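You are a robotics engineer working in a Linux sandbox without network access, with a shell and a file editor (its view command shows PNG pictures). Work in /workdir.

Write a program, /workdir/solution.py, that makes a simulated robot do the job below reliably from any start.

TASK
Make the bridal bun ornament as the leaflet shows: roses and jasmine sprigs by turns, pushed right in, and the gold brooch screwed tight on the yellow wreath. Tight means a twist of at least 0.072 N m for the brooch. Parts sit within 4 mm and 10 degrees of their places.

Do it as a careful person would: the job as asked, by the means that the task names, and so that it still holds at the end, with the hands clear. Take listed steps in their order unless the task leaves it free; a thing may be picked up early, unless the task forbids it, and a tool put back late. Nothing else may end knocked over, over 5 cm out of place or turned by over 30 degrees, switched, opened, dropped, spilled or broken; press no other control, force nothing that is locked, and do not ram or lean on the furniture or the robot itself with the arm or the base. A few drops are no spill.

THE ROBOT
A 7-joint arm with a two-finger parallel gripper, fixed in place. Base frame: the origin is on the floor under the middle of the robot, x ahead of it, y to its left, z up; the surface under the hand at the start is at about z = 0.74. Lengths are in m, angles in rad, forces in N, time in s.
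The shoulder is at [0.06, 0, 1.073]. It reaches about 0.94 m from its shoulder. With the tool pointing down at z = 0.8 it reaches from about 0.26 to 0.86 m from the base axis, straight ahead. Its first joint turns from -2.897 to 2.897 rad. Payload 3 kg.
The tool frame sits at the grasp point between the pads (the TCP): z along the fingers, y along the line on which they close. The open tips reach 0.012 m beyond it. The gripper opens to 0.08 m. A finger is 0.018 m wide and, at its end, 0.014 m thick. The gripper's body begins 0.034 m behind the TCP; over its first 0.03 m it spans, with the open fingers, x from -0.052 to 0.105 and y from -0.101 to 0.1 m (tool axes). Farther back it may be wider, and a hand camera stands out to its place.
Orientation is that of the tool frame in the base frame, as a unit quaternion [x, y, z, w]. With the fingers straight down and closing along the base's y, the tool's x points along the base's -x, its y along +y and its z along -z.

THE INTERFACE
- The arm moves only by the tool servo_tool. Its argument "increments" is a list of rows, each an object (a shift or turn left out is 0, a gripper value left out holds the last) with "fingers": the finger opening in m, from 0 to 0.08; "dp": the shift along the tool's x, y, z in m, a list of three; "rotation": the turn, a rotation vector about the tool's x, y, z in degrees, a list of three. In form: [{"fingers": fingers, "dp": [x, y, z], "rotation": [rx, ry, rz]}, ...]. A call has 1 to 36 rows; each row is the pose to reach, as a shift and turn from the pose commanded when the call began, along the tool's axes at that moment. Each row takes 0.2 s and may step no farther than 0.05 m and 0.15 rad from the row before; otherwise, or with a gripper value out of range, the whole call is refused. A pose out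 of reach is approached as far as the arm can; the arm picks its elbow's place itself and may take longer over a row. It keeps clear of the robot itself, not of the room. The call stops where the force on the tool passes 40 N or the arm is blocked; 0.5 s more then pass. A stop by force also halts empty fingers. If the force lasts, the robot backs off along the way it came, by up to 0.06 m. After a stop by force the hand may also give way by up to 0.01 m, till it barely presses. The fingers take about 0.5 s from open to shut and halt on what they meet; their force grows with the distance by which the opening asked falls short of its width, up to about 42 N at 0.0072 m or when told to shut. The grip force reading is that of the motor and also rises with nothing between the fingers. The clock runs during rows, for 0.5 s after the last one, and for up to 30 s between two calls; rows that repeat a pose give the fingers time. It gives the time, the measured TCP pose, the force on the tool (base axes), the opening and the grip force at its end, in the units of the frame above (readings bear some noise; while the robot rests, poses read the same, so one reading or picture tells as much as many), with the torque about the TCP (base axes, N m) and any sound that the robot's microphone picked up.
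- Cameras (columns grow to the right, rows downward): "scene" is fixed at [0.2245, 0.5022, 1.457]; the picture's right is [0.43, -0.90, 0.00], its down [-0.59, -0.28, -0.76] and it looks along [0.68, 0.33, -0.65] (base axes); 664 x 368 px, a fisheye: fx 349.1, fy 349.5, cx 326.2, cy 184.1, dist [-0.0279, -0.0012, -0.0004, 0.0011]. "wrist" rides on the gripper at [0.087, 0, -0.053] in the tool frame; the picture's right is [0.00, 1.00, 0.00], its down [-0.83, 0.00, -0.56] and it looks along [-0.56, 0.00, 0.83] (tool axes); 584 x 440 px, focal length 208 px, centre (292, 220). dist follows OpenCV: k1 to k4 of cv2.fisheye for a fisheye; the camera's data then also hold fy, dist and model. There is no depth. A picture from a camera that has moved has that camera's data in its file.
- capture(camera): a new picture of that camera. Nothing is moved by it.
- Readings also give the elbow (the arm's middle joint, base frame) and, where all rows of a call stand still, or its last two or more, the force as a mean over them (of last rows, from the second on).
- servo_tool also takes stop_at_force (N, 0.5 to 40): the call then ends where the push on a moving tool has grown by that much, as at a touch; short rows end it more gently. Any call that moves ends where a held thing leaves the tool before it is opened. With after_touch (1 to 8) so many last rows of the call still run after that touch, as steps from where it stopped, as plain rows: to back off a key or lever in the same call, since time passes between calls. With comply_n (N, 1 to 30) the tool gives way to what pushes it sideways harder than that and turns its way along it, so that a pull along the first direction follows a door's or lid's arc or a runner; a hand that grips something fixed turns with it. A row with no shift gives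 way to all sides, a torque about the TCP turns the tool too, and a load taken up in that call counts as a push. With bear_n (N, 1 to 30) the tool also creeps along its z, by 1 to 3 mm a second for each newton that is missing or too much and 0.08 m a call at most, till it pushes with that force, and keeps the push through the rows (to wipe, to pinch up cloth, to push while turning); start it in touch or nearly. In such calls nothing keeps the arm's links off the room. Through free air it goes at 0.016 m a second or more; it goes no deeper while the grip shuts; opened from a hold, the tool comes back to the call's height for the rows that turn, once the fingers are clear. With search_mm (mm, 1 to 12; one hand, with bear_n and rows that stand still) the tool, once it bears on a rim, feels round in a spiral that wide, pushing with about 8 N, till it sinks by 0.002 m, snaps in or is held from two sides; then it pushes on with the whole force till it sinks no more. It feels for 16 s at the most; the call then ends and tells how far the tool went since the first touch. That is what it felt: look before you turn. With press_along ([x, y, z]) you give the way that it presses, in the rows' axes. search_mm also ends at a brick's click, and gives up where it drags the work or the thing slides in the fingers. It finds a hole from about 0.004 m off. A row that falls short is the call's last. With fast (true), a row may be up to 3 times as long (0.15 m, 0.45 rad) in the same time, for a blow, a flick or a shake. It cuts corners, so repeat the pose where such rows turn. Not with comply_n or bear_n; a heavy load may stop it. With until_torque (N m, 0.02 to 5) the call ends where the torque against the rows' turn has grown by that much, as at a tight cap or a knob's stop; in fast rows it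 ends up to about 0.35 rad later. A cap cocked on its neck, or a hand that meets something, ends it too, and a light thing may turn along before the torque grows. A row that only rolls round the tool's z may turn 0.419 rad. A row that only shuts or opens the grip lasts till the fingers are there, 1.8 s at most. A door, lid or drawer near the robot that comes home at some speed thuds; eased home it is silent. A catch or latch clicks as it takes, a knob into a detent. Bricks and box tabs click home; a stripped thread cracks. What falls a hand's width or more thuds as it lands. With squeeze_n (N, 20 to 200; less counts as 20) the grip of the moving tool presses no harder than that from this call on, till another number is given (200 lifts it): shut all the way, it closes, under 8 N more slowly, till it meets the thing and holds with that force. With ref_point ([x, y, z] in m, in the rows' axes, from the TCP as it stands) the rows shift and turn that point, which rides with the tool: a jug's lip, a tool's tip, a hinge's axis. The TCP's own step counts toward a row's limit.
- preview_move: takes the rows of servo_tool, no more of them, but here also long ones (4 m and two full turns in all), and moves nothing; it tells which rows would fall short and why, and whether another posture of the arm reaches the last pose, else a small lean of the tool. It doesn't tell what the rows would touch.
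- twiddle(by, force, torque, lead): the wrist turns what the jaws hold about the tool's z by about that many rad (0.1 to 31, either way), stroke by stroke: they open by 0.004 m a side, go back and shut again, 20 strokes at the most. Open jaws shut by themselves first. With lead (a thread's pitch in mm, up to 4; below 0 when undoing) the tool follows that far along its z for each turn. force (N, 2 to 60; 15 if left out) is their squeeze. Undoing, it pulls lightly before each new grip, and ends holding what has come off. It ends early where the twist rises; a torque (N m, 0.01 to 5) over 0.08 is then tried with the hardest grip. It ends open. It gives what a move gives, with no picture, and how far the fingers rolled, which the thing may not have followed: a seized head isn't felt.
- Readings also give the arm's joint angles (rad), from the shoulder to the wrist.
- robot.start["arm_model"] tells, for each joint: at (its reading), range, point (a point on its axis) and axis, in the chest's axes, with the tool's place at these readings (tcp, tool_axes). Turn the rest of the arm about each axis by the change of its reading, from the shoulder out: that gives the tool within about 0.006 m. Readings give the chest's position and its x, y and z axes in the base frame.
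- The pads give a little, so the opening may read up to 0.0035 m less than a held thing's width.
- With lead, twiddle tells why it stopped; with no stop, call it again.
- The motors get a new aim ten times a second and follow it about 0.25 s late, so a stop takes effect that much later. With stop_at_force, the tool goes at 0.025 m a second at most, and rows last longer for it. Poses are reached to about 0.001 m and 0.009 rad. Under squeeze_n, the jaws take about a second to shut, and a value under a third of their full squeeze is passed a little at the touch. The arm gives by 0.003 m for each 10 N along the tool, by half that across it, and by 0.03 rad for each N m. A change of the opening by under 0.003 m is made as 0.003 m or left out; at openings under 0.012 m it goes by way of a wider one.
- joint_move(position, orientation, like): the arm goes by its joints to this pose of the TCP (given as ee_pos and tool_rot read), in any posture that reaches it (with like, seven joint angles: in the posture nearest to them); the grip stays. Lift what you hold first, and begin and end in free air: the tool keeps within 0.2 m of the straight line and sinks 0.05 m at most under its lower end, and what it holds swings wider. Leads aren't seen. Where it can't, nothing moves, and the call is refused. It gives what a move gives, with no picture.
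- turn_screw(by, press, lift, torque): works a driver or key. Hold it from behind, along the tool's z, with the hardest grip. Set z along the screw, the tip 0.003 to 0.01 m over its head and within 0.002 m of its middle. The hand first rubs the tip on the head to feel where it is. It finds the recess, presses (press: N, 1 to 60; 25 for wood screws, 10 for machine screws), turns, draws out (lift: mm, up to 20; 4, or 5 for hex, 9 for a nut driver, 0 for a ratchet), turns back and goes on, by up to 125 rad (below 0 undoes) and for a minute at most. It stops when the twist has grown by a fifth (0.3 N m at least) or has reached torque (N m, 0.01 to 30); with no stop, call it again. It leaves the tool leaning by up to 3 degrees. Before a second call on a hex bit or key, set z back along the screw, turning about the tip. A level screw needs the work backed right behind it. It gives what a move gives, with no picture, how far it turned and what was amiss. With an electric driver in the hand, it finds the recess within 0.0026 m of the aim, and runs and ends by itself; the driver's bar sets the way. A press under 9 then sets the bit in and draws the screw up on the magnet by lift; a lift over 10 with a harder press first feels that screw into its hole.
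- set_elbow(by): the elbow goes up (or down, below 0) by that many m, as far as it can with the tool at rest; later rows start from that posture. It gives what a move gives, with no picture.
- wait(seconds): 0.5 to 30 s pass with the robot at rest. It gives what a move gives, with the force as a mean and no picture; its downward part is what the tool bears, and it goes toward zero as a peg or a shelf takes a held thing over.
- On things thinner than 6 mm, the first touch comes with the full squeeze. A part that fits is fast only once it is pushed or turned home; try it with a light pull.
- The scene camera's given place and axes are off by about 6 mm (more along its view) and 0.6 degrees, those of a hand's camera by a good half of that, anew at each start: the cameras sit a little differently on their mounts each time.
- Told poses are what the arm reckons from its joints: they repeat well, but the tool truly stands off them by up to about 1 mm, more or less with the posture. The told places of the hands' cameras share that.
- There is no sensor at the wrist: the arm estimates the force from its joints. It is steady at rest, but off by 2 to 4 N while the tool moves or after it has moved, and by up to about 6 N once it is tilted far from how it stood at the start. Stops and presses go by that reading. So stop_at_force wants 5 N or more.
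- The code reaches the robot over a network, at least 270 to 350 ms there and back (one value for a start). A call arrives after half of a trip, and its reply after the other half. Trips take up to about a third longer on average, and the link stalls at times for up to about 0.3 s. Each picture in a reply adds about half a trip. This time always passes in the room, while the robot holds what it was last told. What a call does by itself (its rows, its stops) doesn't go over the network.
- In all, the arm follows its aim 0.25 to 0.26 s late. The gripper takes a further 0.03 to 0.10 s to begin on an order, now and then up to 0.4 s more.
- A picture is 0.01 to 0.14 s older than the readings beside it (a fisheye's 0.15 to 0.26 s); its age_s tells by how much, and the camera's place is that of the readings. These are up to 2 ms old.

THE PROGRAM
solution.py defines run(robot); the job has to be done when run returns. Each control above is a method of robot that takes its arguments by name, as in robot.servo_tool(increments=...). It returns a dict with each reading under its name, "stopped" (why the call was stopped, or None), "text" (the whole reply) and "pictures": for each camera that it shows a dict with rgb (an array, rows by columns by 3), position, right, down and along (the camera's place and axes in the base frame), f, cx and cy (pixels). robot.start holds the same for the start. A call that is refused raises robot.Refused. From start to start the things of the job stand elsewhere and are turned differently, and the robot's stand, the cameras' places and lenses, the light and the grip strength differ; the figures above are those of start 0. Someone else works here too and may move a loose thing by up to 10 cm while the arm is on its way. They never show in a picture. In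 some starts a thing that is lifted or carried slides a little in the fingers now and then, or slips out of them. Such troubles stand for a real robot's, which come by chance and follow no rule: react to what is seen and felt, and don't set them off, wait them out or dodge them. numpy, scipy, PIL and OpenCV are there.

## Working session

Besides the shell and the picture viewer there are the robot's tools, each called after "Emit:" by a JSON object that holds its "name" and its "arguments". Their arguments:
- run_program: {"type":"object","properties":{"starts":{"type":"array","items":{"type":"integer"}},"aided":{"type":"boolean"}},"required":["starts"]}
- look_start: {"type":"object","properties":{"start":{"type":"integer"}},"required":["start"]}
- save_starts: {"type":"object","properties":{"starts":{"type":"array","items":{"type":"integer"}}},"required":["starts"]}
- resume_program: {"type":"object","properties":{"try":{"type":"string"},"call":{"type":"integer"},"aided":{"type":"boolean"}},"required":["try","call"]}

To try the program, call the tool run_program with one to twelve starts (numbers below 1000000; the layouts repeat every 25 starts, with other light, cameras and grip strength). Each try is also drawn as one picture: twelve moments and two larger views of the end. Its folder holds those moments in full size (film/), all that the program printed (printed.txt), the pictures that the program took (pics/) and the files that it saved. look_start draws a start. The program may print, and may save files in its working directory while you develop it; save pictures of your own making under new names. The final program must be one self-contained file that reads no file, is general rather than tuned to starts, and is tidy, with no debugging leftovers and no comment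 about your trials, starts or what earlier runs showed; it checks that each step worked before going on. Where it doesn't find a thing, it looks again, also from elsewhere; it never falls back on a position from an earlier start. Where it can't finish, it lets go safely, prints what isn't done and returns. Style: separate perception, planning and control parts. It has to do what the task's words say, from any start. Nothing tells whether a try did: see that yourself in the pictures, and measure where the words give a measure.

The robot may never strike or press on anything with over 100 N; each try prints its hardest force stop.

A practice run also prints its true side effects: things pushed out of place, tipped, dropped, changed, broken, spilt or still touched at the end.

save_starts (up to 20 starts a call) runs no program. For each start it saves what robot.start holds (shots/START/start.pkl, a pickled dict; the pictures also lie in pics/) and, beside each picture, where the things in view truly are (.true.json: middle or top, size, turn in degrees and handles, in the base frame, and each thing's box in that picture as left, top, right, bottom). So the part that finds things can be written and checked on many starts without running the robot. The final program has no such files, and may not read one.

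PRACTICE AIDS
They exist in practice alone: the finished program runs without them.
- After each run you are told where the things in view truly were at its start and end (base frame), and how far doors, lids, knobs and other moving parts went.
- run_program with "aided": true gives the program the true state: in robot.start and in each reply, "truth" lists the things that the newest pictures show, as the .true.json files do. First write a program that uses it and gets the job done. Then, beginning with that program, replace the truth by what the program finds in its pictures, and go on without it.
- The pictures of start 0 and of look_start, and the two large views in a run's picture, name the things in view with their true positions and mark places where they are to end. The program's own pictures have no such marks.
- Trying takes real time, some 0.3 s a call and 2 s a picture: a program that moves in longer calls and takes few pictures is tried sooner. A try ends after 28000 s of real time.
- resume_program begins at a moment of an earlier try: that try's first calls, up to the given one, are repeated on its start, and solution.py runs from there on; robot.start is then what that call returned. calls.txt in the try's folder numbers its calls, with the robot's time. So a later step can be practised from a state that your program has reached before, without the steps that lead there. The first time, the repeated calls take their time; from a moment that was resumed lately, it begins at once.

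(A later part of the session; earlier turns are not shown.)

```bash
cd /workdir && cat src/30_rig.py src/40_job.py
```

```text
# =============================================================================
# Control
# =============================================================================

MAX_ROWS, WIDE_OPEN = 34, 0.08
TOUCH, HOLDING_FORCE, TIGHT = 6.0, 0.7, 0.1
MAX_STEPS, MAX_SETBACKS = 120, 45


class Setback(Exception):
    """A step did not work out; the job looks again and tries anew."""


class Rig:
    """The robot's moves and readings, and how it holds what it holds."""

    def __init__(self, robot):
        self.robot, self.arm, self.camera = robot, Arm(robot.start), Camera()
        self.grip = None
        self.note(robot.start)

    @property
    def held(self):
        return self.grip and self.grip.held

    def note(self, reply):
        self.pose = frame(Rotation.from_quat(reply["tool_rot"]).as_matrix(), reply["ee_pos"])
        self.joints = np.array(reply["joint angles"])
        self.opening, self.squeeze = float(reply["grip_width"]), float(reply["grip_force"])
        self.stopped = reply.get("stopped") or ""

    def call(self, control, **arguments):
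        try:
            self.note(getattr(self.robot, control)(**arguments))
        except self.robot.Refused as refusal:
            raise Setback(f"{control} was refused: {refusal}") from refusal

    def view(self):
        return View(self.robot.capture(camera="wrist")["pictures"]["wrist"], self.camera, self.pose, self.opening)

    def apart(self, poses):
        """How far the tool is from each pose, a turn of 0.1 rad counting as 0.01 m."""
        steps = np.linalg.inv(self.pose) @ poses
        return np.maximum(norm(steps[..., :3, 3]), 0.1 * norm(rotvec_of(steps[..., :3, :3])))

    def follow(self, poses, fingers=None, **options):
        """Runs the poses as rows; tells whether it got through without a stop. A light grip
        can read as lost when it isn't, so that stop is looked into before it counts."""
        for _ in range(len(poses) + 4):
            steps = np.linalg.inv(self.pose) @ poses[:MAX_ROWS]
            steps = np.concatenate([line(np.eye(4), steps[0], 0.048), steps[1:]])
            rows = [{"dp": step[:3, 3].tolist(),
                     "rotation": np.degrees(rotvec_of(step[:3, :3])).tolist(),
                     **({} if fingers is None else {"fingers": float(fingers)})} for step in steps]
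            self.call("servo_tool", increments=rows, **options)
            if "left the tool" in self.stopped:
                self.check_hold()
                poses = poses[min(self.apart(poses[:MAX_ROWS]).argmin() + 1, len(poses) - 1):]
            elif self.stopped or self.apart(poses[:MAX_ROWS][-1]) > 0.015:
                return False
            elif len(poses) <= MAX_ROWS:
                return True
            else:
                poses = poses[MAX_ROWS:]
        return False

    def slide(self, pose, step=0.008, **options):
        """Goes straight to a pose, by `step` a row."""
        return self.follow(line(self.pose, pose, step), **options)

    def feel_to(self, pose, step=0.0025):
        """Goes slowly to a pose and tells how far short of it the hand met something. The force
        reading wanders, so a stop counts only if it comes again at the same place."""
        short = np.inf
        while not self.slide(pose, step, stop_at_force=TOUCH):
            back = self.pose[:3, 3] - pose[:3, 3]
            short, before = norm(back), short
            if short < 0.002 or short > before - 0.002:
                return short
            self.slide(shifted(self.pose, 0.003 * unit(back)))
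        return 0.0

    def set_fingers(self, opening):
        self.call("servo_tool", increments=[{"fingers": float(opening)}])

    def check_hold(self):
        """Makes sure, by the grip's force or else by sight, that the part is still held."""
        for _ in range(3):
            if self.grip is None or self.squeeze > HOLDING_FORCE:
                return
            self.call("wait", seconds=0.5)
        if not shows_colour(self.pinched(self.view()), self.held.moved(self.pose)):
            kind, self.grip = self.held.kind, None
            raise Setback(f"the {kind} is not in the fingers")

    def pinched(self, view):
        return PinchedView(view, min(self.opening / self.grip.width, 1.0))

    def raise_elbow(self):
        """Brings the elbow back up if it has drifted to the side."""
        best, _ = self.arm.postures(self.pose[None])
        heights = self.arm.chain(np.array([best[0], self.joints]))[1][:, 3, 2]
        if heights[0] - heights[1] > 0.015:
            self.call("set_elbow", by=float(heights[0] - heights[1]))

    def travel(self, goals, obstacles, opening=None):
        """Goes through free air to the first of the goals that there is a way to, and tells
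        which that is. A goal is a series of poses: the arm stops at the first one, in a
        posture from which it can go on to the others."""
        self.raise_elbow()
        widest = self.opening if opening is None else max(opening, self.opening)
        for index, goal in enumerate(goals[:10]):
            route = plan_route(self.arm, self.joints, self.pose, goal[0], obstacles, widest, self.held)
            if route is not None and track(self.arm, route[1], goal, obstacles) is not None:
                if not self.follow(route[0], opening):
                    raise Setback("the arm was held up on its way")
                return index
        raise Setback("there is no free way")


class Scout:
    """Takes the camera round, and keeps what is known: the bench, the loose parts, the seats
    that are taken, and how many parts have been searched for in vain."""

    def __init__(self, rig):
        self.rig, self.bench, self.calibrated = rig, None, False
        self.loose, self.taken, self.lost = [], set(), 0

    def parts(self, without=None):
        return ([part for part in self.loose if part is not without]
                + [seated_part(self.bench, seat) for seat in self.taken if seat != without])

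    def obstacles(self, without=None):
        return obstacles_at(self.bench, self.parts(without))

    def missing(self):
        """How many parts are neither known to lie somewhere, nor seated, nor held."""
        kinds = [part.kind for part in (*self.parts(), self.rig.held) if part]
        return sum(max(len(seats) - kinds.count(kind), 0) for kind, seats in SEATS.items())

    def look(self, target, eye, yaw, obstacles=None):
        """A view of the target from about that eye and yaw."""
        rig, obstacles = self.rig, obstacles or self.obstacles()
        opening = WIDE_OPEN if rig.grip is None else None
        poses = vantages(rig.arm, obstacles, target, eye, yaw, opening or rig.opening, rig.held)
        rig.travel(poses[:, None], obstacles, opening)
        return rig.view()

    def tour(self, stops):
        """Views from those of the stops that can be reached. A stop is (target, eye, yaw in
        degrees) in the board's frame."""
        board, views = self.bench.board, []
        facing = np.arctan2(board[1, 0], board[0, 0])
        for target, eye, yaw in stops:
            with suppress(Setback):
                views.append(self.look(carry(board, target), carry(board, eye), facing + np.radians(yaw)))
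        if len(views) < 2:
            raise Setback("the camera cannot be taken round")
        return views

    def close_ups(self, target, yaw=None):
        """Two near views of a spot, from either side."""
        yaw = yaw_and_lean(self.rig.pose[:3, :3])[0] if yaw is None else yaw
        eye = target + 0.14 * UP - 0.04 * heading(yaw)
        eyes = sorted((eye + side * heading(yaw + np.pi / 2) for side in (-0.05, 0.05)),
                      key=lambda eye: norm(eye - carry(self.rig.pose, CAMERA_ON_TOOL)))
        return [self.look(target, eye, yaw) for eye in eyes]

    def overlook(self, spot):
        bearing = self.rig.arm.bearing(spot)
        return self.look(spot, spot + 0.38 * UP - 0.15 * heading(bearing), bearing,
                         None if self.bench else unknown_room())

    def seek_board(self):
        """Follows what shows of the board, or else looks round, till one view holds all of it."""
        view = self.rig.view()
        ahead = self.rig.arm.bearing(self.rig.pose[:3, 3])
        for swing in (0.0, 0.7, -0.7, 1.4, -1.4):
            for _ in range(3):
                board, whole = find_board(view)
                if whole:
                    return board, view
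                if board is None or norm(board[:2, 3]) > 0.95:
                    break
                view = self.overlook(board[:3, 3])
            view = self.overlook(0.6 * heading(ahead + swing) + TABLE_Z * UP)
        raise Setback("the board is not to be seen")

    def map_bench(self):
        """Finds the board, calibrates the camera on it and maps all that lies round it."""
        board, overview = self.seek_board()
        self.rig.camera.learn_colours(overview, board)
        self.bench = survey_bench([overview], board, find_bun([overview], board, board[:3, :3]))
        views = [overview, *self.tour(FRONT_STOPS + BUN_STOPS + BACK_STOPS)]
        frames = calibrate(self.rig.camera, views, board, find_bun(views, board, board[:3, :3]))
        if frames is None:
            raise Setback("the views of the board do not agree")
        self.bench, self.calibrated = survey_bench(views, *frames), True
        self.loose = find_parts(views, self.bench)

    def place_bun(self, views, guess):
        """Places the bun anew near a guess; tells whether the views show it there."""
        bun = refit(guess, lambda pose, reach: [mark for view in views
                                                for mark in bun_marks(view, pose, reach, self.taken)], 2)
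        if bun is None:
            top = "brooch" if "brooch" in self.taken else "wreath"
            disc_seen = fit_disc(views, Part(top, carry(guess, SEATED_TOPS[top] * UP), UP))
            bun = disc_seen and shifted(guess, (disc_seen.centre - guess[:3, 3]) * [1, 1, 0])
        if bun is not None:
            self.bench = replace(self.bench, bun=bun)
        return bun is not None

    def survey(self):
        """Looks over the whole bench and places the board, the bun and all parts anew."""
        for _ in range(2):
            views = self.tour(SURVEY_STOPS)
            board = refit(self.bench.board, lambda pose, reach: [mark for view in views
                                                                 for mark in holder_marks(view, pose, reach)], 8)
            if board is not None:
                break
            self.bench = replace(self.bench, board=self.seek_board()[0])
        else:
            raise Setback("the board cannot be placed")
        self.bench = replace(self.bench, board=board)
        if not (self.place_bun(views, self.bench.bun)
                or self.place_bun(views, find_bun(views, board, self.bench.bun[:3, :3], self.taken))):
            raise Setback("the bun cannot be placed")
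        self.loose = []
        self.gather(views)
        if self.missing() > self.lost:
            self.gather(self.check_seats(), BUN_LEVELS)
        if self.missing() > self.lost:
            self.gather(views + self.tour(WIDER_STOPS))
        self.lost = self.missing()

    def gather(self, views, heights=TABLE_LEVELS):
        self.loose += find_parts(views, self.bench, self.parts(), heights)

    def inspect(self, part, yaw):
        """Places a part and its neighbours anew from close by, and gives the part."""
        views = self.close_ups(part.centre, yaw)
        near = [other for other in self.loose if norm(other.centre - part.centre) < 0.075
                and all(view.shows(other.balls[:, :3]).all() for view in views)]
        found = {}
        for old in dict.fromkeys([part, *near]):
            self.loose.remove(old)
            found[old] = find_again(views, self.bench, old, self.parts())
            self.loose += [found[old]] if found[old] else []
        if self.missing():
            self.gather(views)
        if found[part] is None:
            raise Setback(f"the {part.kind} is not where it was")
        return found[part]

    def check_seats(self):
        """Looks at the bun, places it anew and measures how each seated part sits; a seat
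        whose part doesn't show counts as free again. Gives the views."""
        views = self.close_ups(carry(self.bench.bun, PLATE_HEIGHT * UP))
        if not self.place_bun(views, self.bench.bun):
            self.lost = -1
            raise Setback("the bun is not where it was")
        self.offsets = {}
        for seat in list(self.taken):
            home = seated_part(self.bench, seat)
            seen = find_seated(views, self.bench, home, self.parts(seat))
            if seen is None:
                self.taken.remove(seat)
            else:
                self.offsets[seat] = norm(seen.centre - home.centre)
        return views


class Job:
    """The steps of the job."""

    def __init__(self, robot):
        self.rig = Rig(robot)
        self.scout = Scout(self.rig)
        self.tried, self.cleared, self.tight = [], False, False

    def free_seats(self, kind):
        return [seat for seat in SEATS[kind] if seat not in self.scout.taken]

    def full_bun(self, without=None):
        """The obstacles as they will be once all pins are in."""
        scout = self.scout
        pins = [seated_part(scout.bench, seat) for seat in range(10)]
        return obstacles_at(scout.bench, scout.parts(without) + pins)

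    def plan(self, parts, seats):
        """The picks for the easiest of the parts; makeshift grips only come in where no square
        one is good, and a pick like one that has failed comes late."""
        arm, scout = self.rig.arm, self.scout
        places = resting_places(arm, self.full_bun(), scout.bench, parts[0].kind)
        plans = []
        for picks_of in (square_picks, makeshift_picks) if parts[0].kind in PIN_KINDS else (square_picks,):
            for part in parts:
                obstacles = scout.obstacles(part)
                picks = [replace(pick, cost=pick.cost + 2 * likeness(pick.pose, self.tried))
                         for pick in picks_of(arm, obstacles, part)]
                plans += with_sequels(arm, obstacles, scout.bench, picks, seats, places)
                if plans and picks_of is makeshift_picks:
                    break
            plans.sort(key=lambda pick: pick.cost)
            if plans and plans[0].cost < GOOD_COST:
                break
            parts = [plans[0].part] if plans else parts
        return [pick for pick in plans if pick.part is plans[0].part][:16]

    def go_to(self, options, opening=None):
        """Goes to where the last straight move of the best reachable pick or placing begins."""
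        options = nearest_first(self.rig.arm, self.rig.pose, options)
        return options[self.rig.travel([option.way() for option in options], self.scout.obstacles(), opening)]

    def take(self, picks):
        """Grips a part and lifts it."""
        rig, scout = self.rig, self.scout
        if not picks:
            raise Setback("there is no room to grip the part")
        rig.set_fingers(picks[0].grip.opening)
        pick = self.go_to([pick for pick in picks if pick.grip.opening == picks[0].grip.opening])
        self.tried.append(pick.pose)
        seen = glimpse(rig.view(), scout.bench, pick.part, scout.parts(pick.part))
        if seen is None or norm(seen.centre - pick.part.centre) > 0.003:
            raise Setback(f"the {pick.part.kind} has moved")
        try:
            if rig.feel_to(pick.pose) > 0.004:
                raise Setback("the hand met something on its way down")
            rig.set_fingers(pick.grip.pinch)
            held = pick.part.moved(np.linalg.inv(rig.pose))
            held.centre[1] = pick.grip.held.centre[1]
            rig.grip = replace(pick.grip, held=held)
        finally:
            rig.slide(pick.way()[0])
        rig.check_hold()
        scout.loose.remove(pick.part)
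        self.tried.pop()

    def check_grip(self, view, shift, swing):
        """Measures how the part lies in the fingers; it mustn't have slid by more than given."""
        rig, scout = self.rig, self.scout
        rig.check_hold()
        expected = rig.held.moved(rig.pose)
        seen = glimpse(rig.pinched(view), scout.bench, expected, scout.parts())
        if seen is None or np.any(np.greater(offset_of(seen, expected), (shift, swing))):
            raise Setback(f"the {expected.kind} has slid in the fingers")
        return seen.moved(np.linalg.inv(rig.pose))

    def let_go(self, placing):
        rig = self.rig
        rig.grip = None
        rig.set_fingers(placing.opening)
        rig.slide(shifted(rig.pose, placing.back))

    def lay_down(self):
        """Lays the held part in a clear spot."""
        rig, scout = self.rig, self.scout
        places = resting_places(rig.arm, self.full_bun(), scout.bench, rig.held.kind)
        placing = self.go_to(layings(rig.arm, scout.obstacles(), rig.grip, places)[:40])
        rig.feel_to(placing.pose, 0.003)
        scout.loose.append(placing.part)
        self.let_go(placing)

    def bring_home(self, placings):
        """Takes the held part to its seat and into it, as far as the fingers can go."""
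        rig, scout = self.rig, self.scout
        placing = self.go_to(placings)
        short = norm(placing.part.centre - seated_part(scout.bench, placing.seat).centre)
        view = rig.view()
        scout.place_bun([view], scout.bench.bun)
        rig.grip.held = self.check_grip(view, 0.0035, 0.15)
        home = seated_part(scout.bench, placing.seat)
        try:
            for height in (*HANDLING[home.kind].stages[1:], short):
                if rig.feel_to(aligned(placing.pose, rig.held, home.raised(height)), 0.002) > 0.006:
                    raise Setback(f"the {home.kind} does not go in")
                self.check_grip(rig.view(), 0.003, 0.2)
        except Setback:
            rig.slide(placing.way()[0], 0.004)
            raise
        return placing

    def press(self, seat):
        """Pushes a seated part right in with the fingertips."""
        rig, scout = self.rig, self.scout
        home = seated_part(scout.bench, seat)
        placings = pressings(rig.arm, scout.obstacles(seat), home)
        if not placings:
            raise Setback(f"there is no room to push the {home.kind} in")
        placing = self.go_to(placings, placings[0].opening)
        rig.feel_to(shifted(placing.pose, -0.0025 * home.axis), 0.002)
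        rig.slide(placing.way()[0])

    def screw_tight(self):
        """Turns the brooch down the post till it twice resists the twist that counts as tight."""
        rig, firm = self.rig, 0
        for _ in range(8):
            rig.call("twiddle", by=15, force=15, torque=TIGHT, lead=1.0)
            firm = firm + 1 if "torque asked for" in rig.stopped else 0
            if firm == 2:
                return True
        return False

    def fit(self, placings):
        """Fits the held part in a seat and checks that it sits there."""
        scout = self.scout
        placing = self.bring_home(placings)
        scout.taken.add(placing.seat)
        if placing.seat == "brooch":
            self.rig.grip = None
            self.tight = self.screw_tight()
            placing.opening = self.rig.opening
        self.let_go(placing)
        if placing.seat in range(10):
            self.press(placing.seat)
        scout.check_seats()
        if placing.seat not in scout.taken:
            raise Setback(f"the {placing.part.kind} does not sit in its place")

    def advance(self, parts, seats):
        """Takes the easiest of the parts to one of the seats, or lays it down where it is easier
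        to grip. Tells whether any of them can be gripped."""
        rig, scout = self.rig, self.scout
        picks = self.plan(parts, seats) if parts else []
        if picks:
            part = scout.inspect(picks[0].part, yaw_and_lean(picks[0].pose[:3, :3])[0])
            self.take(self.plan([part], seats))
            placings = seatings(rig.arm, scout.obstacles(), scout.bench, rig.grip, seats)
            if placings:
                self.fit(placings)
            else:
                self.lay_down()
        return bool(picks)

    def step(self):
        """Does the next thing that is to be done; tells whether there was one."""
        scout = self.scout
        if not scout.calibrated:
            scout.map_bench()
        elif self.rig.grip:
            self.lay_down()
        elif scout.missing() > scout.lost:
            scout.survey()
        else:
            for kind in filter(self.free_seats, SEATS):
                wanted = [part for part in scout.loose if part.kind == kind]
                in_the_way = [pin for pin in scout.loose if pin.kind in PIN_KINDS and pin.kind != kind
                              and any(norm(pin.centre - part.centre) < 0.06 for part in wanted)]
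                if self.advance(wanted, self.free_seats(kind)) or self.advance(in_the_way, ()):
                    return True
            return False
        return True

    def work(self):
        setbacks = 0
        for _ in range(MAX_STEPS):
            try:
                if not self.step():
                    break
            except Setback as setback:
                print(f"Trying again: {setback}.")
                setbacks += 1
                if setbacks > MAX_SETBACKS:
                    break


def run(robot):
    Job(robot).work()
```

```bash
cd /workdir && cat src/20_arm.py src/22_route.py
```

```text
# =============================================================================
# Planning
# =============================================================================

FAR, ROUTE_ROOM, CRUISE_Z = 0.04, 0.014, 1.1
STATE_SCALE = np.array([1.0, 1.0, 1.0, 0.15, 0.15, 0.15, 0.0])
CLEAR_SIGHT = np.radians(20.0)
HOVER, PICK_ROOM, REGRIP_COST, GOOD_COST = 0.045, (0.0005, 0.004), 3.0, 5.5
ROLLS, FINE_ROLLS = np.radians(np.arange(0, 360, 10)), np.radians(np.arange(0, 360, 5))
SLANTS = np.radians([*range(-170, 181, 10), 35, 45, 55])

# The bounds of a makeshift grip: the tool's yaw, its pitch and its cant, and where the pin's head
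# lies across and along the fingers.
MAKESHIFT_BOUNDS = np.array([(-4.0, -0.8, -0.38, -0.005, 0.004), (4.0, 1.0, 0.38, 0.005, 0.017)])

# Where the camera stops to survey the bench, in the board's frame: (target, eye, yaw in degrees).
FRONT_STOPS = [((x, -0.03, 0), (0.9 * x, -0.14, 0.25), 90) for x in (0.28, -0.28)]
BUN_STOPS = [((0, 0, 0.03), eye, yaw) for eye, yaw in (
    ((-0.02, -0.01, 0.22), 20), ((0, -0.14, 0.2), 90), ((0.07, -0.02, 0.22), 175),
    ((0.02, 0.03, 0.24), 265))]
BACK_STOPS = [((x, 0.01, 0), (x, 0.04, 0.27), 255) for x in (-0.24, 0.26)]
SURVEY_STOPS = [FRONT_STOPS[0], ((0, -0.03, 0), (0, -0.14, 0.25), 90), FRONT_STOPS[1],
                BACK_STOPS[0], BUN_STOPS[3], BACK_STOPS[1]]
WIDER_STOPS = [((x, y, 0), (0.9 * x, y - 0.06, 0.22), yaw) for x, y, yaw in (
    (0.44, 0.08, 200), (0.44, -0.08, 150), (0.14, -0.1, 120), (-0.14, -0.1, 120), (-0.42, -0.08, 130),
    (-0.38, 0.08, 140), (-0.12, 0.1, 230), (0.12, 0.1, 230))]


@dataclass(frozen=True)
class Handling:
    """How a kind of part is handled. Where there is a choice, each option ends with its cost."""
    width: float      # between the fingers
    pinch: float      # the opening that holds it without harm
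    depths: tuple     # of its middle between the fingers
    openings: tuple   # of the fingers before they grip
    layings: tuple    # how far its axis may rise (degrees) as it is laid down, and its height then
    stages: tuple     # the heights over its seat at which it is checked on the way in
    shortfalls: tuple  # how far short of its seat it is let go
    release: float    # the opening that lets it go there
    room: tuple       # the least and the ample room for the hand there


PIN_HANDLING = Handling(
    0.027, 0.0205, ((0.004, 0.0), (0.0065, 0.25), (0.009, 1.2)), ((0.037, 0.0), (0.032, 0.5)),
    ((0, 0.015, 0.1), (15, 0.0155, 0.0), (-10, 0.0155, 0.3), (-20, 0.0155, 1.5), (30, 0.023, 1.0),
     (50, 0.034, 3.0), (-48, 0.015, 4.0), (-90, 0.012, 6.0)),
    (0.04, 0.028, 0.015), ((0.003, 0.0), (0.008, 0.5), (0.012, 1.2)), 0.032, (0.002, 0.007))
HANDLING = {
    "rose": PIN_HANDLING, "jasmine": PIN_HANDLING,
    "wreath": Handling(0.057, 0.049, ((0.004, 0.0),), ((0.07, 0.0), (0.063, 0.5)), ((90, 0.014, 0.0),),
                       (0.06, 0.024), ((0.014, 0.0),), 0.0595, (-0.004, 0.002)),
    "brooch": Handling(0.0315, 0.028, ((0.002, 0.0),), ((0.045, 0.0), (0.038, 0.5)), ((90, 0.021, 0.0),),
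                       (0.04, 0.012), ((0.004, 0.0),), 0.048, (0.0, 0.007))}


class Arm:
    """The arm's kinematics, for many postures at once."""

    def __init__(self, start):
        model = start["arm_model"]
        chest = frame(np.transpose(start["chest axes"]), start["chest position"])
        self.reading = np.array(model["at"])
        self.low, self.high = np.transpose(model["range"])
        self.points = carry(chest, model["point"])
        self.axes = unit(np.array(model["axis"]) @ chest[:3, :3].T)
        tool_axes = Rotation.from_matrix(np.transpose(model["tool_axes"])).as_matrix()
        self.tool = chest @ frame(tool_axes, model["tcp"])
        self.shoulder = self.points[0]

    def chain(self, joints):
        """The tool's poses, and a point on each joint's axis with that axis."""
        pose = np.tile(np.eye(4), (len(joints), 1, 1))
        points, axes = [], []
        for point, axis, angles in zip(self.points, self.axes, (joints - self.reading).T):
            points.append(pose[:, :3, :3] @ point + pose[:, :3, 3])
            axes.append(pose[:, :3, :3] @ axis)
            rotation = turn(np.outer(angles, axis))
            pose = pose @ frame(rotation, point - rotation @ point)
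        return pose @ self.tool, np.stack(points, 1), np.stack(axes, 1)

    def solve(self, poses, joints, steps, mobility=np.ones(7)):
        """Postures near the given ones that reach the poses, and by how far they miss."""
        for step in range(steps + 1):
            tool, points, axes = self.chain(joints)
            error = np.hstack([poses[:, :3, 3] - tool[:, :3, 3],
                               0.2 * rotvec_of(poses[:, :3, :3] @ tool[:, :3, :3].swapaxes(1, 2))])
            if step < steps:
                effect = np.concatenate([np.cross(axes, tool[:, None, :3, 3] - points), 0.2 * axes], 2)
                moving = effect * mobility[:, None]
                gram = effect.swapaxes(1, 2) @ moving + 2e-5 * np.eye(6)
                change = (moving @ np.linalg.solve(gram, error[..., None]))[..., 0]
                joints = joints + change / np.maximum(1.0, np.abs(change).max(1, keepdims=True) / 0.4)
        return joints, norm(error)

    def bearing(self, points):
        offset = points - self.shoulder
        return np.arctan2(offset[..., 1], offset[..., 0])

    def roll(self, poses):
        """The tool's yaw against the arm's bearing, within the last joint's range."""
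        middle = -(self.low[6] + self.high[6]) / 2
        yaw, _ = yaw_and_lean(poses[..., :3, :3])
        return middle + wrap(yaw - self.bearing(poses[..., :3, 3]) - middle)

    def postures(self, poses):
        """For each pose the elbow-up posture and its strain; infinite if out of easy reach."""
        seed = np.tile([0.0, 0.7, 0.0, 1.6, 0.0, 0.8, 0.0], (len(poses), 1))
        seed[:, 0] = self.bearing(poses[:, :3, 3] - 0.2 * poses[:, :3, 2])
        seed[:, 6] = -self.roll(poses)
        joints, miss = self.solve(poses, seed, 14, np.array([1, 1, 0.15, 1, 0.6, 1, 0.6]))
        room = np.minimum(joints - self.low, self.high - joints).min(1)
        strain = (2.0 * ramp(-joints[:, 3], -1.0, -0.6) + ramp(-room, -0.45, -0.15)
                  + ramp(-np.abs(joints[:, 5]), -0.35, -0.1) * (0.3 + np.abs(joints[:, 4]))
                  + 0.3 * np.abs(joints[:, 4]) + np.abs(joints[:, 2]))
        easy = ((miss < 0.001) & (room > 0.15) & (joints[:, 3] > 0.62)
                & (np.abs(joints[:, 4]) < 1.9) & (np.abs(joints[:, 2]) < 0.7))
        return joints, np.where(easy, strain, np.inf)

    def balls(self, joints):
        """The centres of balls that cover the wrist, the forearm and the elbow, and their radii."""
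        tool, points, axes = self.chain(joints)
        tip, fingers = tool[:, :3, 3], tool[:, :3, 2]
        elbow, wrist, forearm, hinge = points[:, 3], points[:, 5], axes[:, 4], axes[:, 5]
        centres = [tip - 0.17 * fingers, tip - 0.21 * fingers, tip - 0.25 * fingers, wrist,
                   wrist + 0.075 * hinge, wrist - 0.075 * hinge,
                   wrist - 0.1 * forearm, wrist - 0.2 * forearm, wrist - 0.3 * forearm, elbow]
        radii = [0.047, 0.047, 0.047, 0.055, 0.056, 0.056, 0.08, 0.08, 0.07, 0.09]
        return np.stack(centres, 1), np.array(radii)




def box_gap(points, low, high):
    """The distance from points to a box, below zero inside it."""
    beyond = [np.maximum(low[k] - points[..., k], points[..., k] - high[k]) for k in range(3)]
    outside = np.sqrt(sum(np.maximum(length, 0) ** 2 for length in beyond))
    return outside + np.minimum(np.maximum(np.maximum(beyond[0], beyond[1]), beyond[2]), 0)


@lru_cache(maxsize=None)
def padded_hand(opening):
    """The hand's boxes, all but the fingers with some room to spare, and points on their edges."""
    low, high = hand_boxes(opening)
    spare = np.where(np.arange(len(low)) < FINGER_BOXES, 0.0, 0.001)[:, None]
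    low, high, points = low - spare, high + spare, []
    for first, last, extra in zip(low, high, spare):
        counts = np.ceil((last - first) / (0.02 if extra else 0.008)).astype(int) + 1
        grid = np.stack(np.meshgrid(*map(np.linspace, first, last, counts)), -1).reshape(-1, 3)
        points.append(grid[(np.isclose(grid, first) | np.isclose(grid, last)).sum(1) > 1])
    return np.float32(low), np.float32(high), np.float32(np.vstack(points))


@dataclass
class Obstacles:
    """What the robot keeps clear of: slabs (frame, low corner, high corner) and balls."""
    slabs: list
    balls: np.ndarray = field(default_factory=lambda: np.zeros((0, 4)))

    def gap(self, points):
        """The distance from each point to the nearest obstacle."""
        gaps = np.min([box_gap(local(pose, points), low, high) for pose, low, high in self.slabs], 0)
        apart = cdist(points.reshape(-1, 3), self.balls[:, :3]) - self.balls[:, 3]
        return np.minimum(gaps, apart.min(1, initial=1.0).reshape(gaps.shape))

    def hand_gap(self, poses, opening, held=None):
        """The distance from the hand, and the part in it, to the nearest obstacle at each pose."""
        low, high, points = padded_hand(round(opening, 3))
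        gaps = np.full(len(poses), FAR)
        for pose, first, last in self.slabs:
            inner = np.float32(np.linalg.inv(pose) @ poses)
            near = np.flatnonzero(box_gap(inner[:, :3, 3], first, last) < 0.2 + FAR)
            placed = points @ inner[near, :3, :3].swapaxes(1, 2) + inner[near, None, :3, 3]
            gaps[near] = np.minimum(gaps[near], box_gap(placed, first, last).min(1))
        centres = np.float32((self.balls[:, :3] - poses[:, None, :3, 3]) @ poses[:, :3, :3])
        which, ball = np.nonzero(box_gap(centres, low.min(0), high.max(0)) - self.balls[:, 3]
                                 < np.where(gaps > -0.008, gaps, -1.0)[:, None])
        centres = centres[which, ball]
        apart = np.min([box_gap(centres, first, last) for first, last in zip(low, high)], 0)
        np.minimum.at(gaps, which, apart - self.balls[ball, 3])
        if held is not None:
            balls = held.balls
            placed = balls[:, :3] @ poses[:, :3, :3].swapaxes(1, 2) + poses[:, None, :3, 3]
            gaps = np.minimum(gaps, (self.gap(placed) - balls[:, 3]).min(1))
        return gaps

    def arm_gap(self, arm, joints):
        centres, radii = arm.balls(joints)
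        return (self.gap(centres) - radii).min(1)


def unknown_room():
    """Before the bench is mapped, everything up to the leaflet's height counts as taken."""
    return Obstacles([(np.eye(4), (-9, -9, -9), (9, 9, TABLE_Z + LEAFLET_LENGTH))])


def obstacles_at(bench, parts=()):
    left, right, _ = bench.edges
    face = bench.leaflet @ frame(turn([-LEAFLET_LEAN, 0, 0]), [0, 0, 0])
    half = LEAFLET_WIDTH / 2 + 0.025
    slabs = [(bench.board, (-9, -9, -9), (9, 9, -BOARD_THICK)),
             (bench.board, (*-BOARD_HALF, -9), (*BOARD_HALF, 0)),
             (face, (-half, -0.003, -9), (half, 0.2, LEAFLET_LENGTH + 0.01)),
             (bench.board, (right - 0.02, -9, -9), (9, 9, 9)),
             (bench.board, (-9, -0.25, -9), (left, 9, 9)),
             (bench.board, (-9, 0.45, -9), (9, 9, 9))]
    balls = [bench.fixtures, *(part.balls for part in parts)]
    balls += [[[*(spot + height * UP), 0.02]] for spot in bench.clutter for height in (0.02, 0.05)]
    return Obstacles(slabs, np.vstack(balls))


def pose_states(arm, poses):
    """Poses as (x, y, z, yaw, lean x, lean y, 0); the yaw runs as the last joint can turn."""
    _, lean = yaw_and_lean(poses[:, :3, :3])
    return np.column_stack([poses[:, :3, 3], arm.bearing(poses[:, :3, 3]) + arm.roll(poses), lean])


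def state_poses(states):
    return frame(tool_rotation(states[:, 3], states[:, 4:]), states[:, :3])


def strides(poses):
    """The shifts and the turns between successive poses."""
    turns = rotvec_of(poses[1:, :3, :3] @ poses[:-1, :3, :3].swapaxes(1, 2))
    return norm(np.diff(poses[:, :3, 3], axis=0)), norm(turns)


def resample(states, steps):
    """States along a path whose legs take the given numbers of steps."""
    clock = np.concatenate([[0.0], np.cumsum(steps + 1e-6)])
    ticks = np.linspace(0, clock[-1], int(np.ceil(clock[-1])) + 1)
    return np.column_stack([np.interp(ticks, clock, column) for column in states.T])


def detours(start, goal, home):
    """Paths between two states, the shortest first: straight, or rising, drawing in towards
    `home` and setting the tool upright on the way."""
    paths = [np.array([start, goal])]
    for rise, draw, lean in product((0, 0.03, 0.06, 0.1, 0.16, 0.24), (0, 0.07, 0.15), (1, 0.3)):
        ends = np.array([start, goal])
        ends[:, 2] = np.maximum(ends[:, 2], min(ends[:, 2].max() + rise, CRUISE_Z))
        ends[:, :2] += draw * unit(home[:2] - ends[:, :2])
        ends[:, 4:] *= lean
        paths.append(np.array([start, *ends, goal]))
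    return sorted(paths, key=lambda path: norm(np.diff(path, axis=0) * STATE_SCALE).sum())


def track(arm, joints, poses, obstacles):
    """The posture in which the arm ends when it follows the poses; None if it can't, or
    if it would touch something."""
    trail = [np.asarray(joints, float)]
    for pose in poses:
        reached, miss = arm.solve(pose[None], trail[-1][None], 2)
        room = np.minimum(reached - arm.low, arm.high - reached)
        was = np.minimum(trail[0] - arm.low, arm.high - trail[0])
        if miss[0] > 0.002 or np.any(room < np.minimum(0.06, was - 0.01)):
            return None
        trail.append(reached[0])
    gaps = obstacles.arm_gap(arm, np.array(trail))
    return trail[-1] if gaps.min() > min(0.006, gaps[0] - 0.002) else None


def plan_route(arm, joints, start, goal, obstacles, opening, held=None):
    """The rows of a free way from pose to pose, slower where it is narrow, and the posture
    at its end; None if there is no such way."""
    for path in detours(*pose_states(arm, np.array([start, goal])), arm.shoulder):
        states = resample(path, norm(np.diff(path, axis=0) * STATE_SCALE) / 0.008)
        poses = state_poses(states)
        gaps = obstacles.hand_gap(poses, opening, held)
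        eased = 0.001 * np.arange(-1, len(gaps) - 1)
        if np.any(gaps < np.minimum(ROUTE_ROOM, np.minimum(gaps[0] + eased, gaps[-1] + eased[::-1]))):
            continue
        shifts, turns = strides(poses)
        pace = np.clip(np.min([gaps[1:], gaps[:-1], 8 * eased[:0:-1]], 0) / FAR, 0.2, 1.0)
        rows = state_poses(resample(states, np.maximum(shifts / 0.042, turns / 0.135) / pace))[1:]
        posture = track(arm, joints, rows, obstacles)
        if posture is not None:
            return rows, posture
    return None


def pose_costs(arm, obstacles, poses, openings, room, back=None, held=None):
    """What speaks against each pose: a strained arm, or tight room for the hand, there with any
    of the openings or with the first on the straight way `back`. Infinite if the room is under
    `room[0]`; room beyond `room[1]` gains nothing."""
    gaps = np.full(len(poses), FAR)
    stages = [(0.0, opening) for opening in openings]
    stages += [] if back is None else [(share * back, openings[0]) for share in (0.15, 0.3, 0.6, 1.0)]
    for shift, opening in stages:
        free = gaps > room[0]
        gaps[free] = np.minimum(gaps[free], obstacles.hand_gap(shifted(poses[free], shift), opening, held))
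    costs = np.where(gaps > room[0], 2.0 * ramp(-gaps, -room[1], -room[0]) ** 2, np.inf)
    free = np.flatnonzero(np.isfinite(costs))
    if len(free):
        joints, strain = arm.postures(poses[free])
        clear = obstacles.arm_gap(arm, joints)
        costs[free] += np.where(clear > 0.009, strain + ramp(-clear, -0.02, -0.009), np.inf)
    return costs


def ranked(costs):
    """The indices of the finite costs, the lowest first."""
    return np.argsort(costs)[:np.isfinite(costs).sum()]


def vantages(arm, obstacles, target, eye, yaw, opening, held=None):
    """Poses that show the target from about the wished eye and yaw, the best first."""
    span = norm(eye - target)
    inward = unit((arm.shoulder - eye) * [1, 1, 0])
    eyes = [eye + span * (draw * inward + rise * UP)
            for draw in (0, 0.2, 0.45) for rise in (0, 0.25, 0.6)]
    options = list(product(eyes, np.radians(np.arange(-180, 180, 15)), np.radians([-30, -15, 0, 20])))
    eyes, swings, tips = map(np.array, zip(*options))
    rotations = tool_rotation(yaw + swings, -tips[:, None] * heading(yaw + swings))
    poses = frame(rotations, eyes - rotations @ CAMERA_ON_TOOL)
    sight = ((target - eyes)[:, None] @ rotations)[:, 0]
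    off_middle = np.hypot(np.arctan2(-sight[:, 0], sight[:, 2]) - CLEAR_SIGHT,
                          0.6 * np.arcsin(unit(sight)[:, 1]))
    costs = 4 * norm(eyes - eye) / span + 1.5 * np.abs(swings) + 5 * off_middle ** 2
    fit = np.flatnonzero(off_middle < np.radians(24))
    costs = costs[fit] + 0.5 * pose_costs(arm, obstacles, poses[fit], (opening,), (0.015, 0.03), held=held)
    return poses[fit][ranked(costs)]
```

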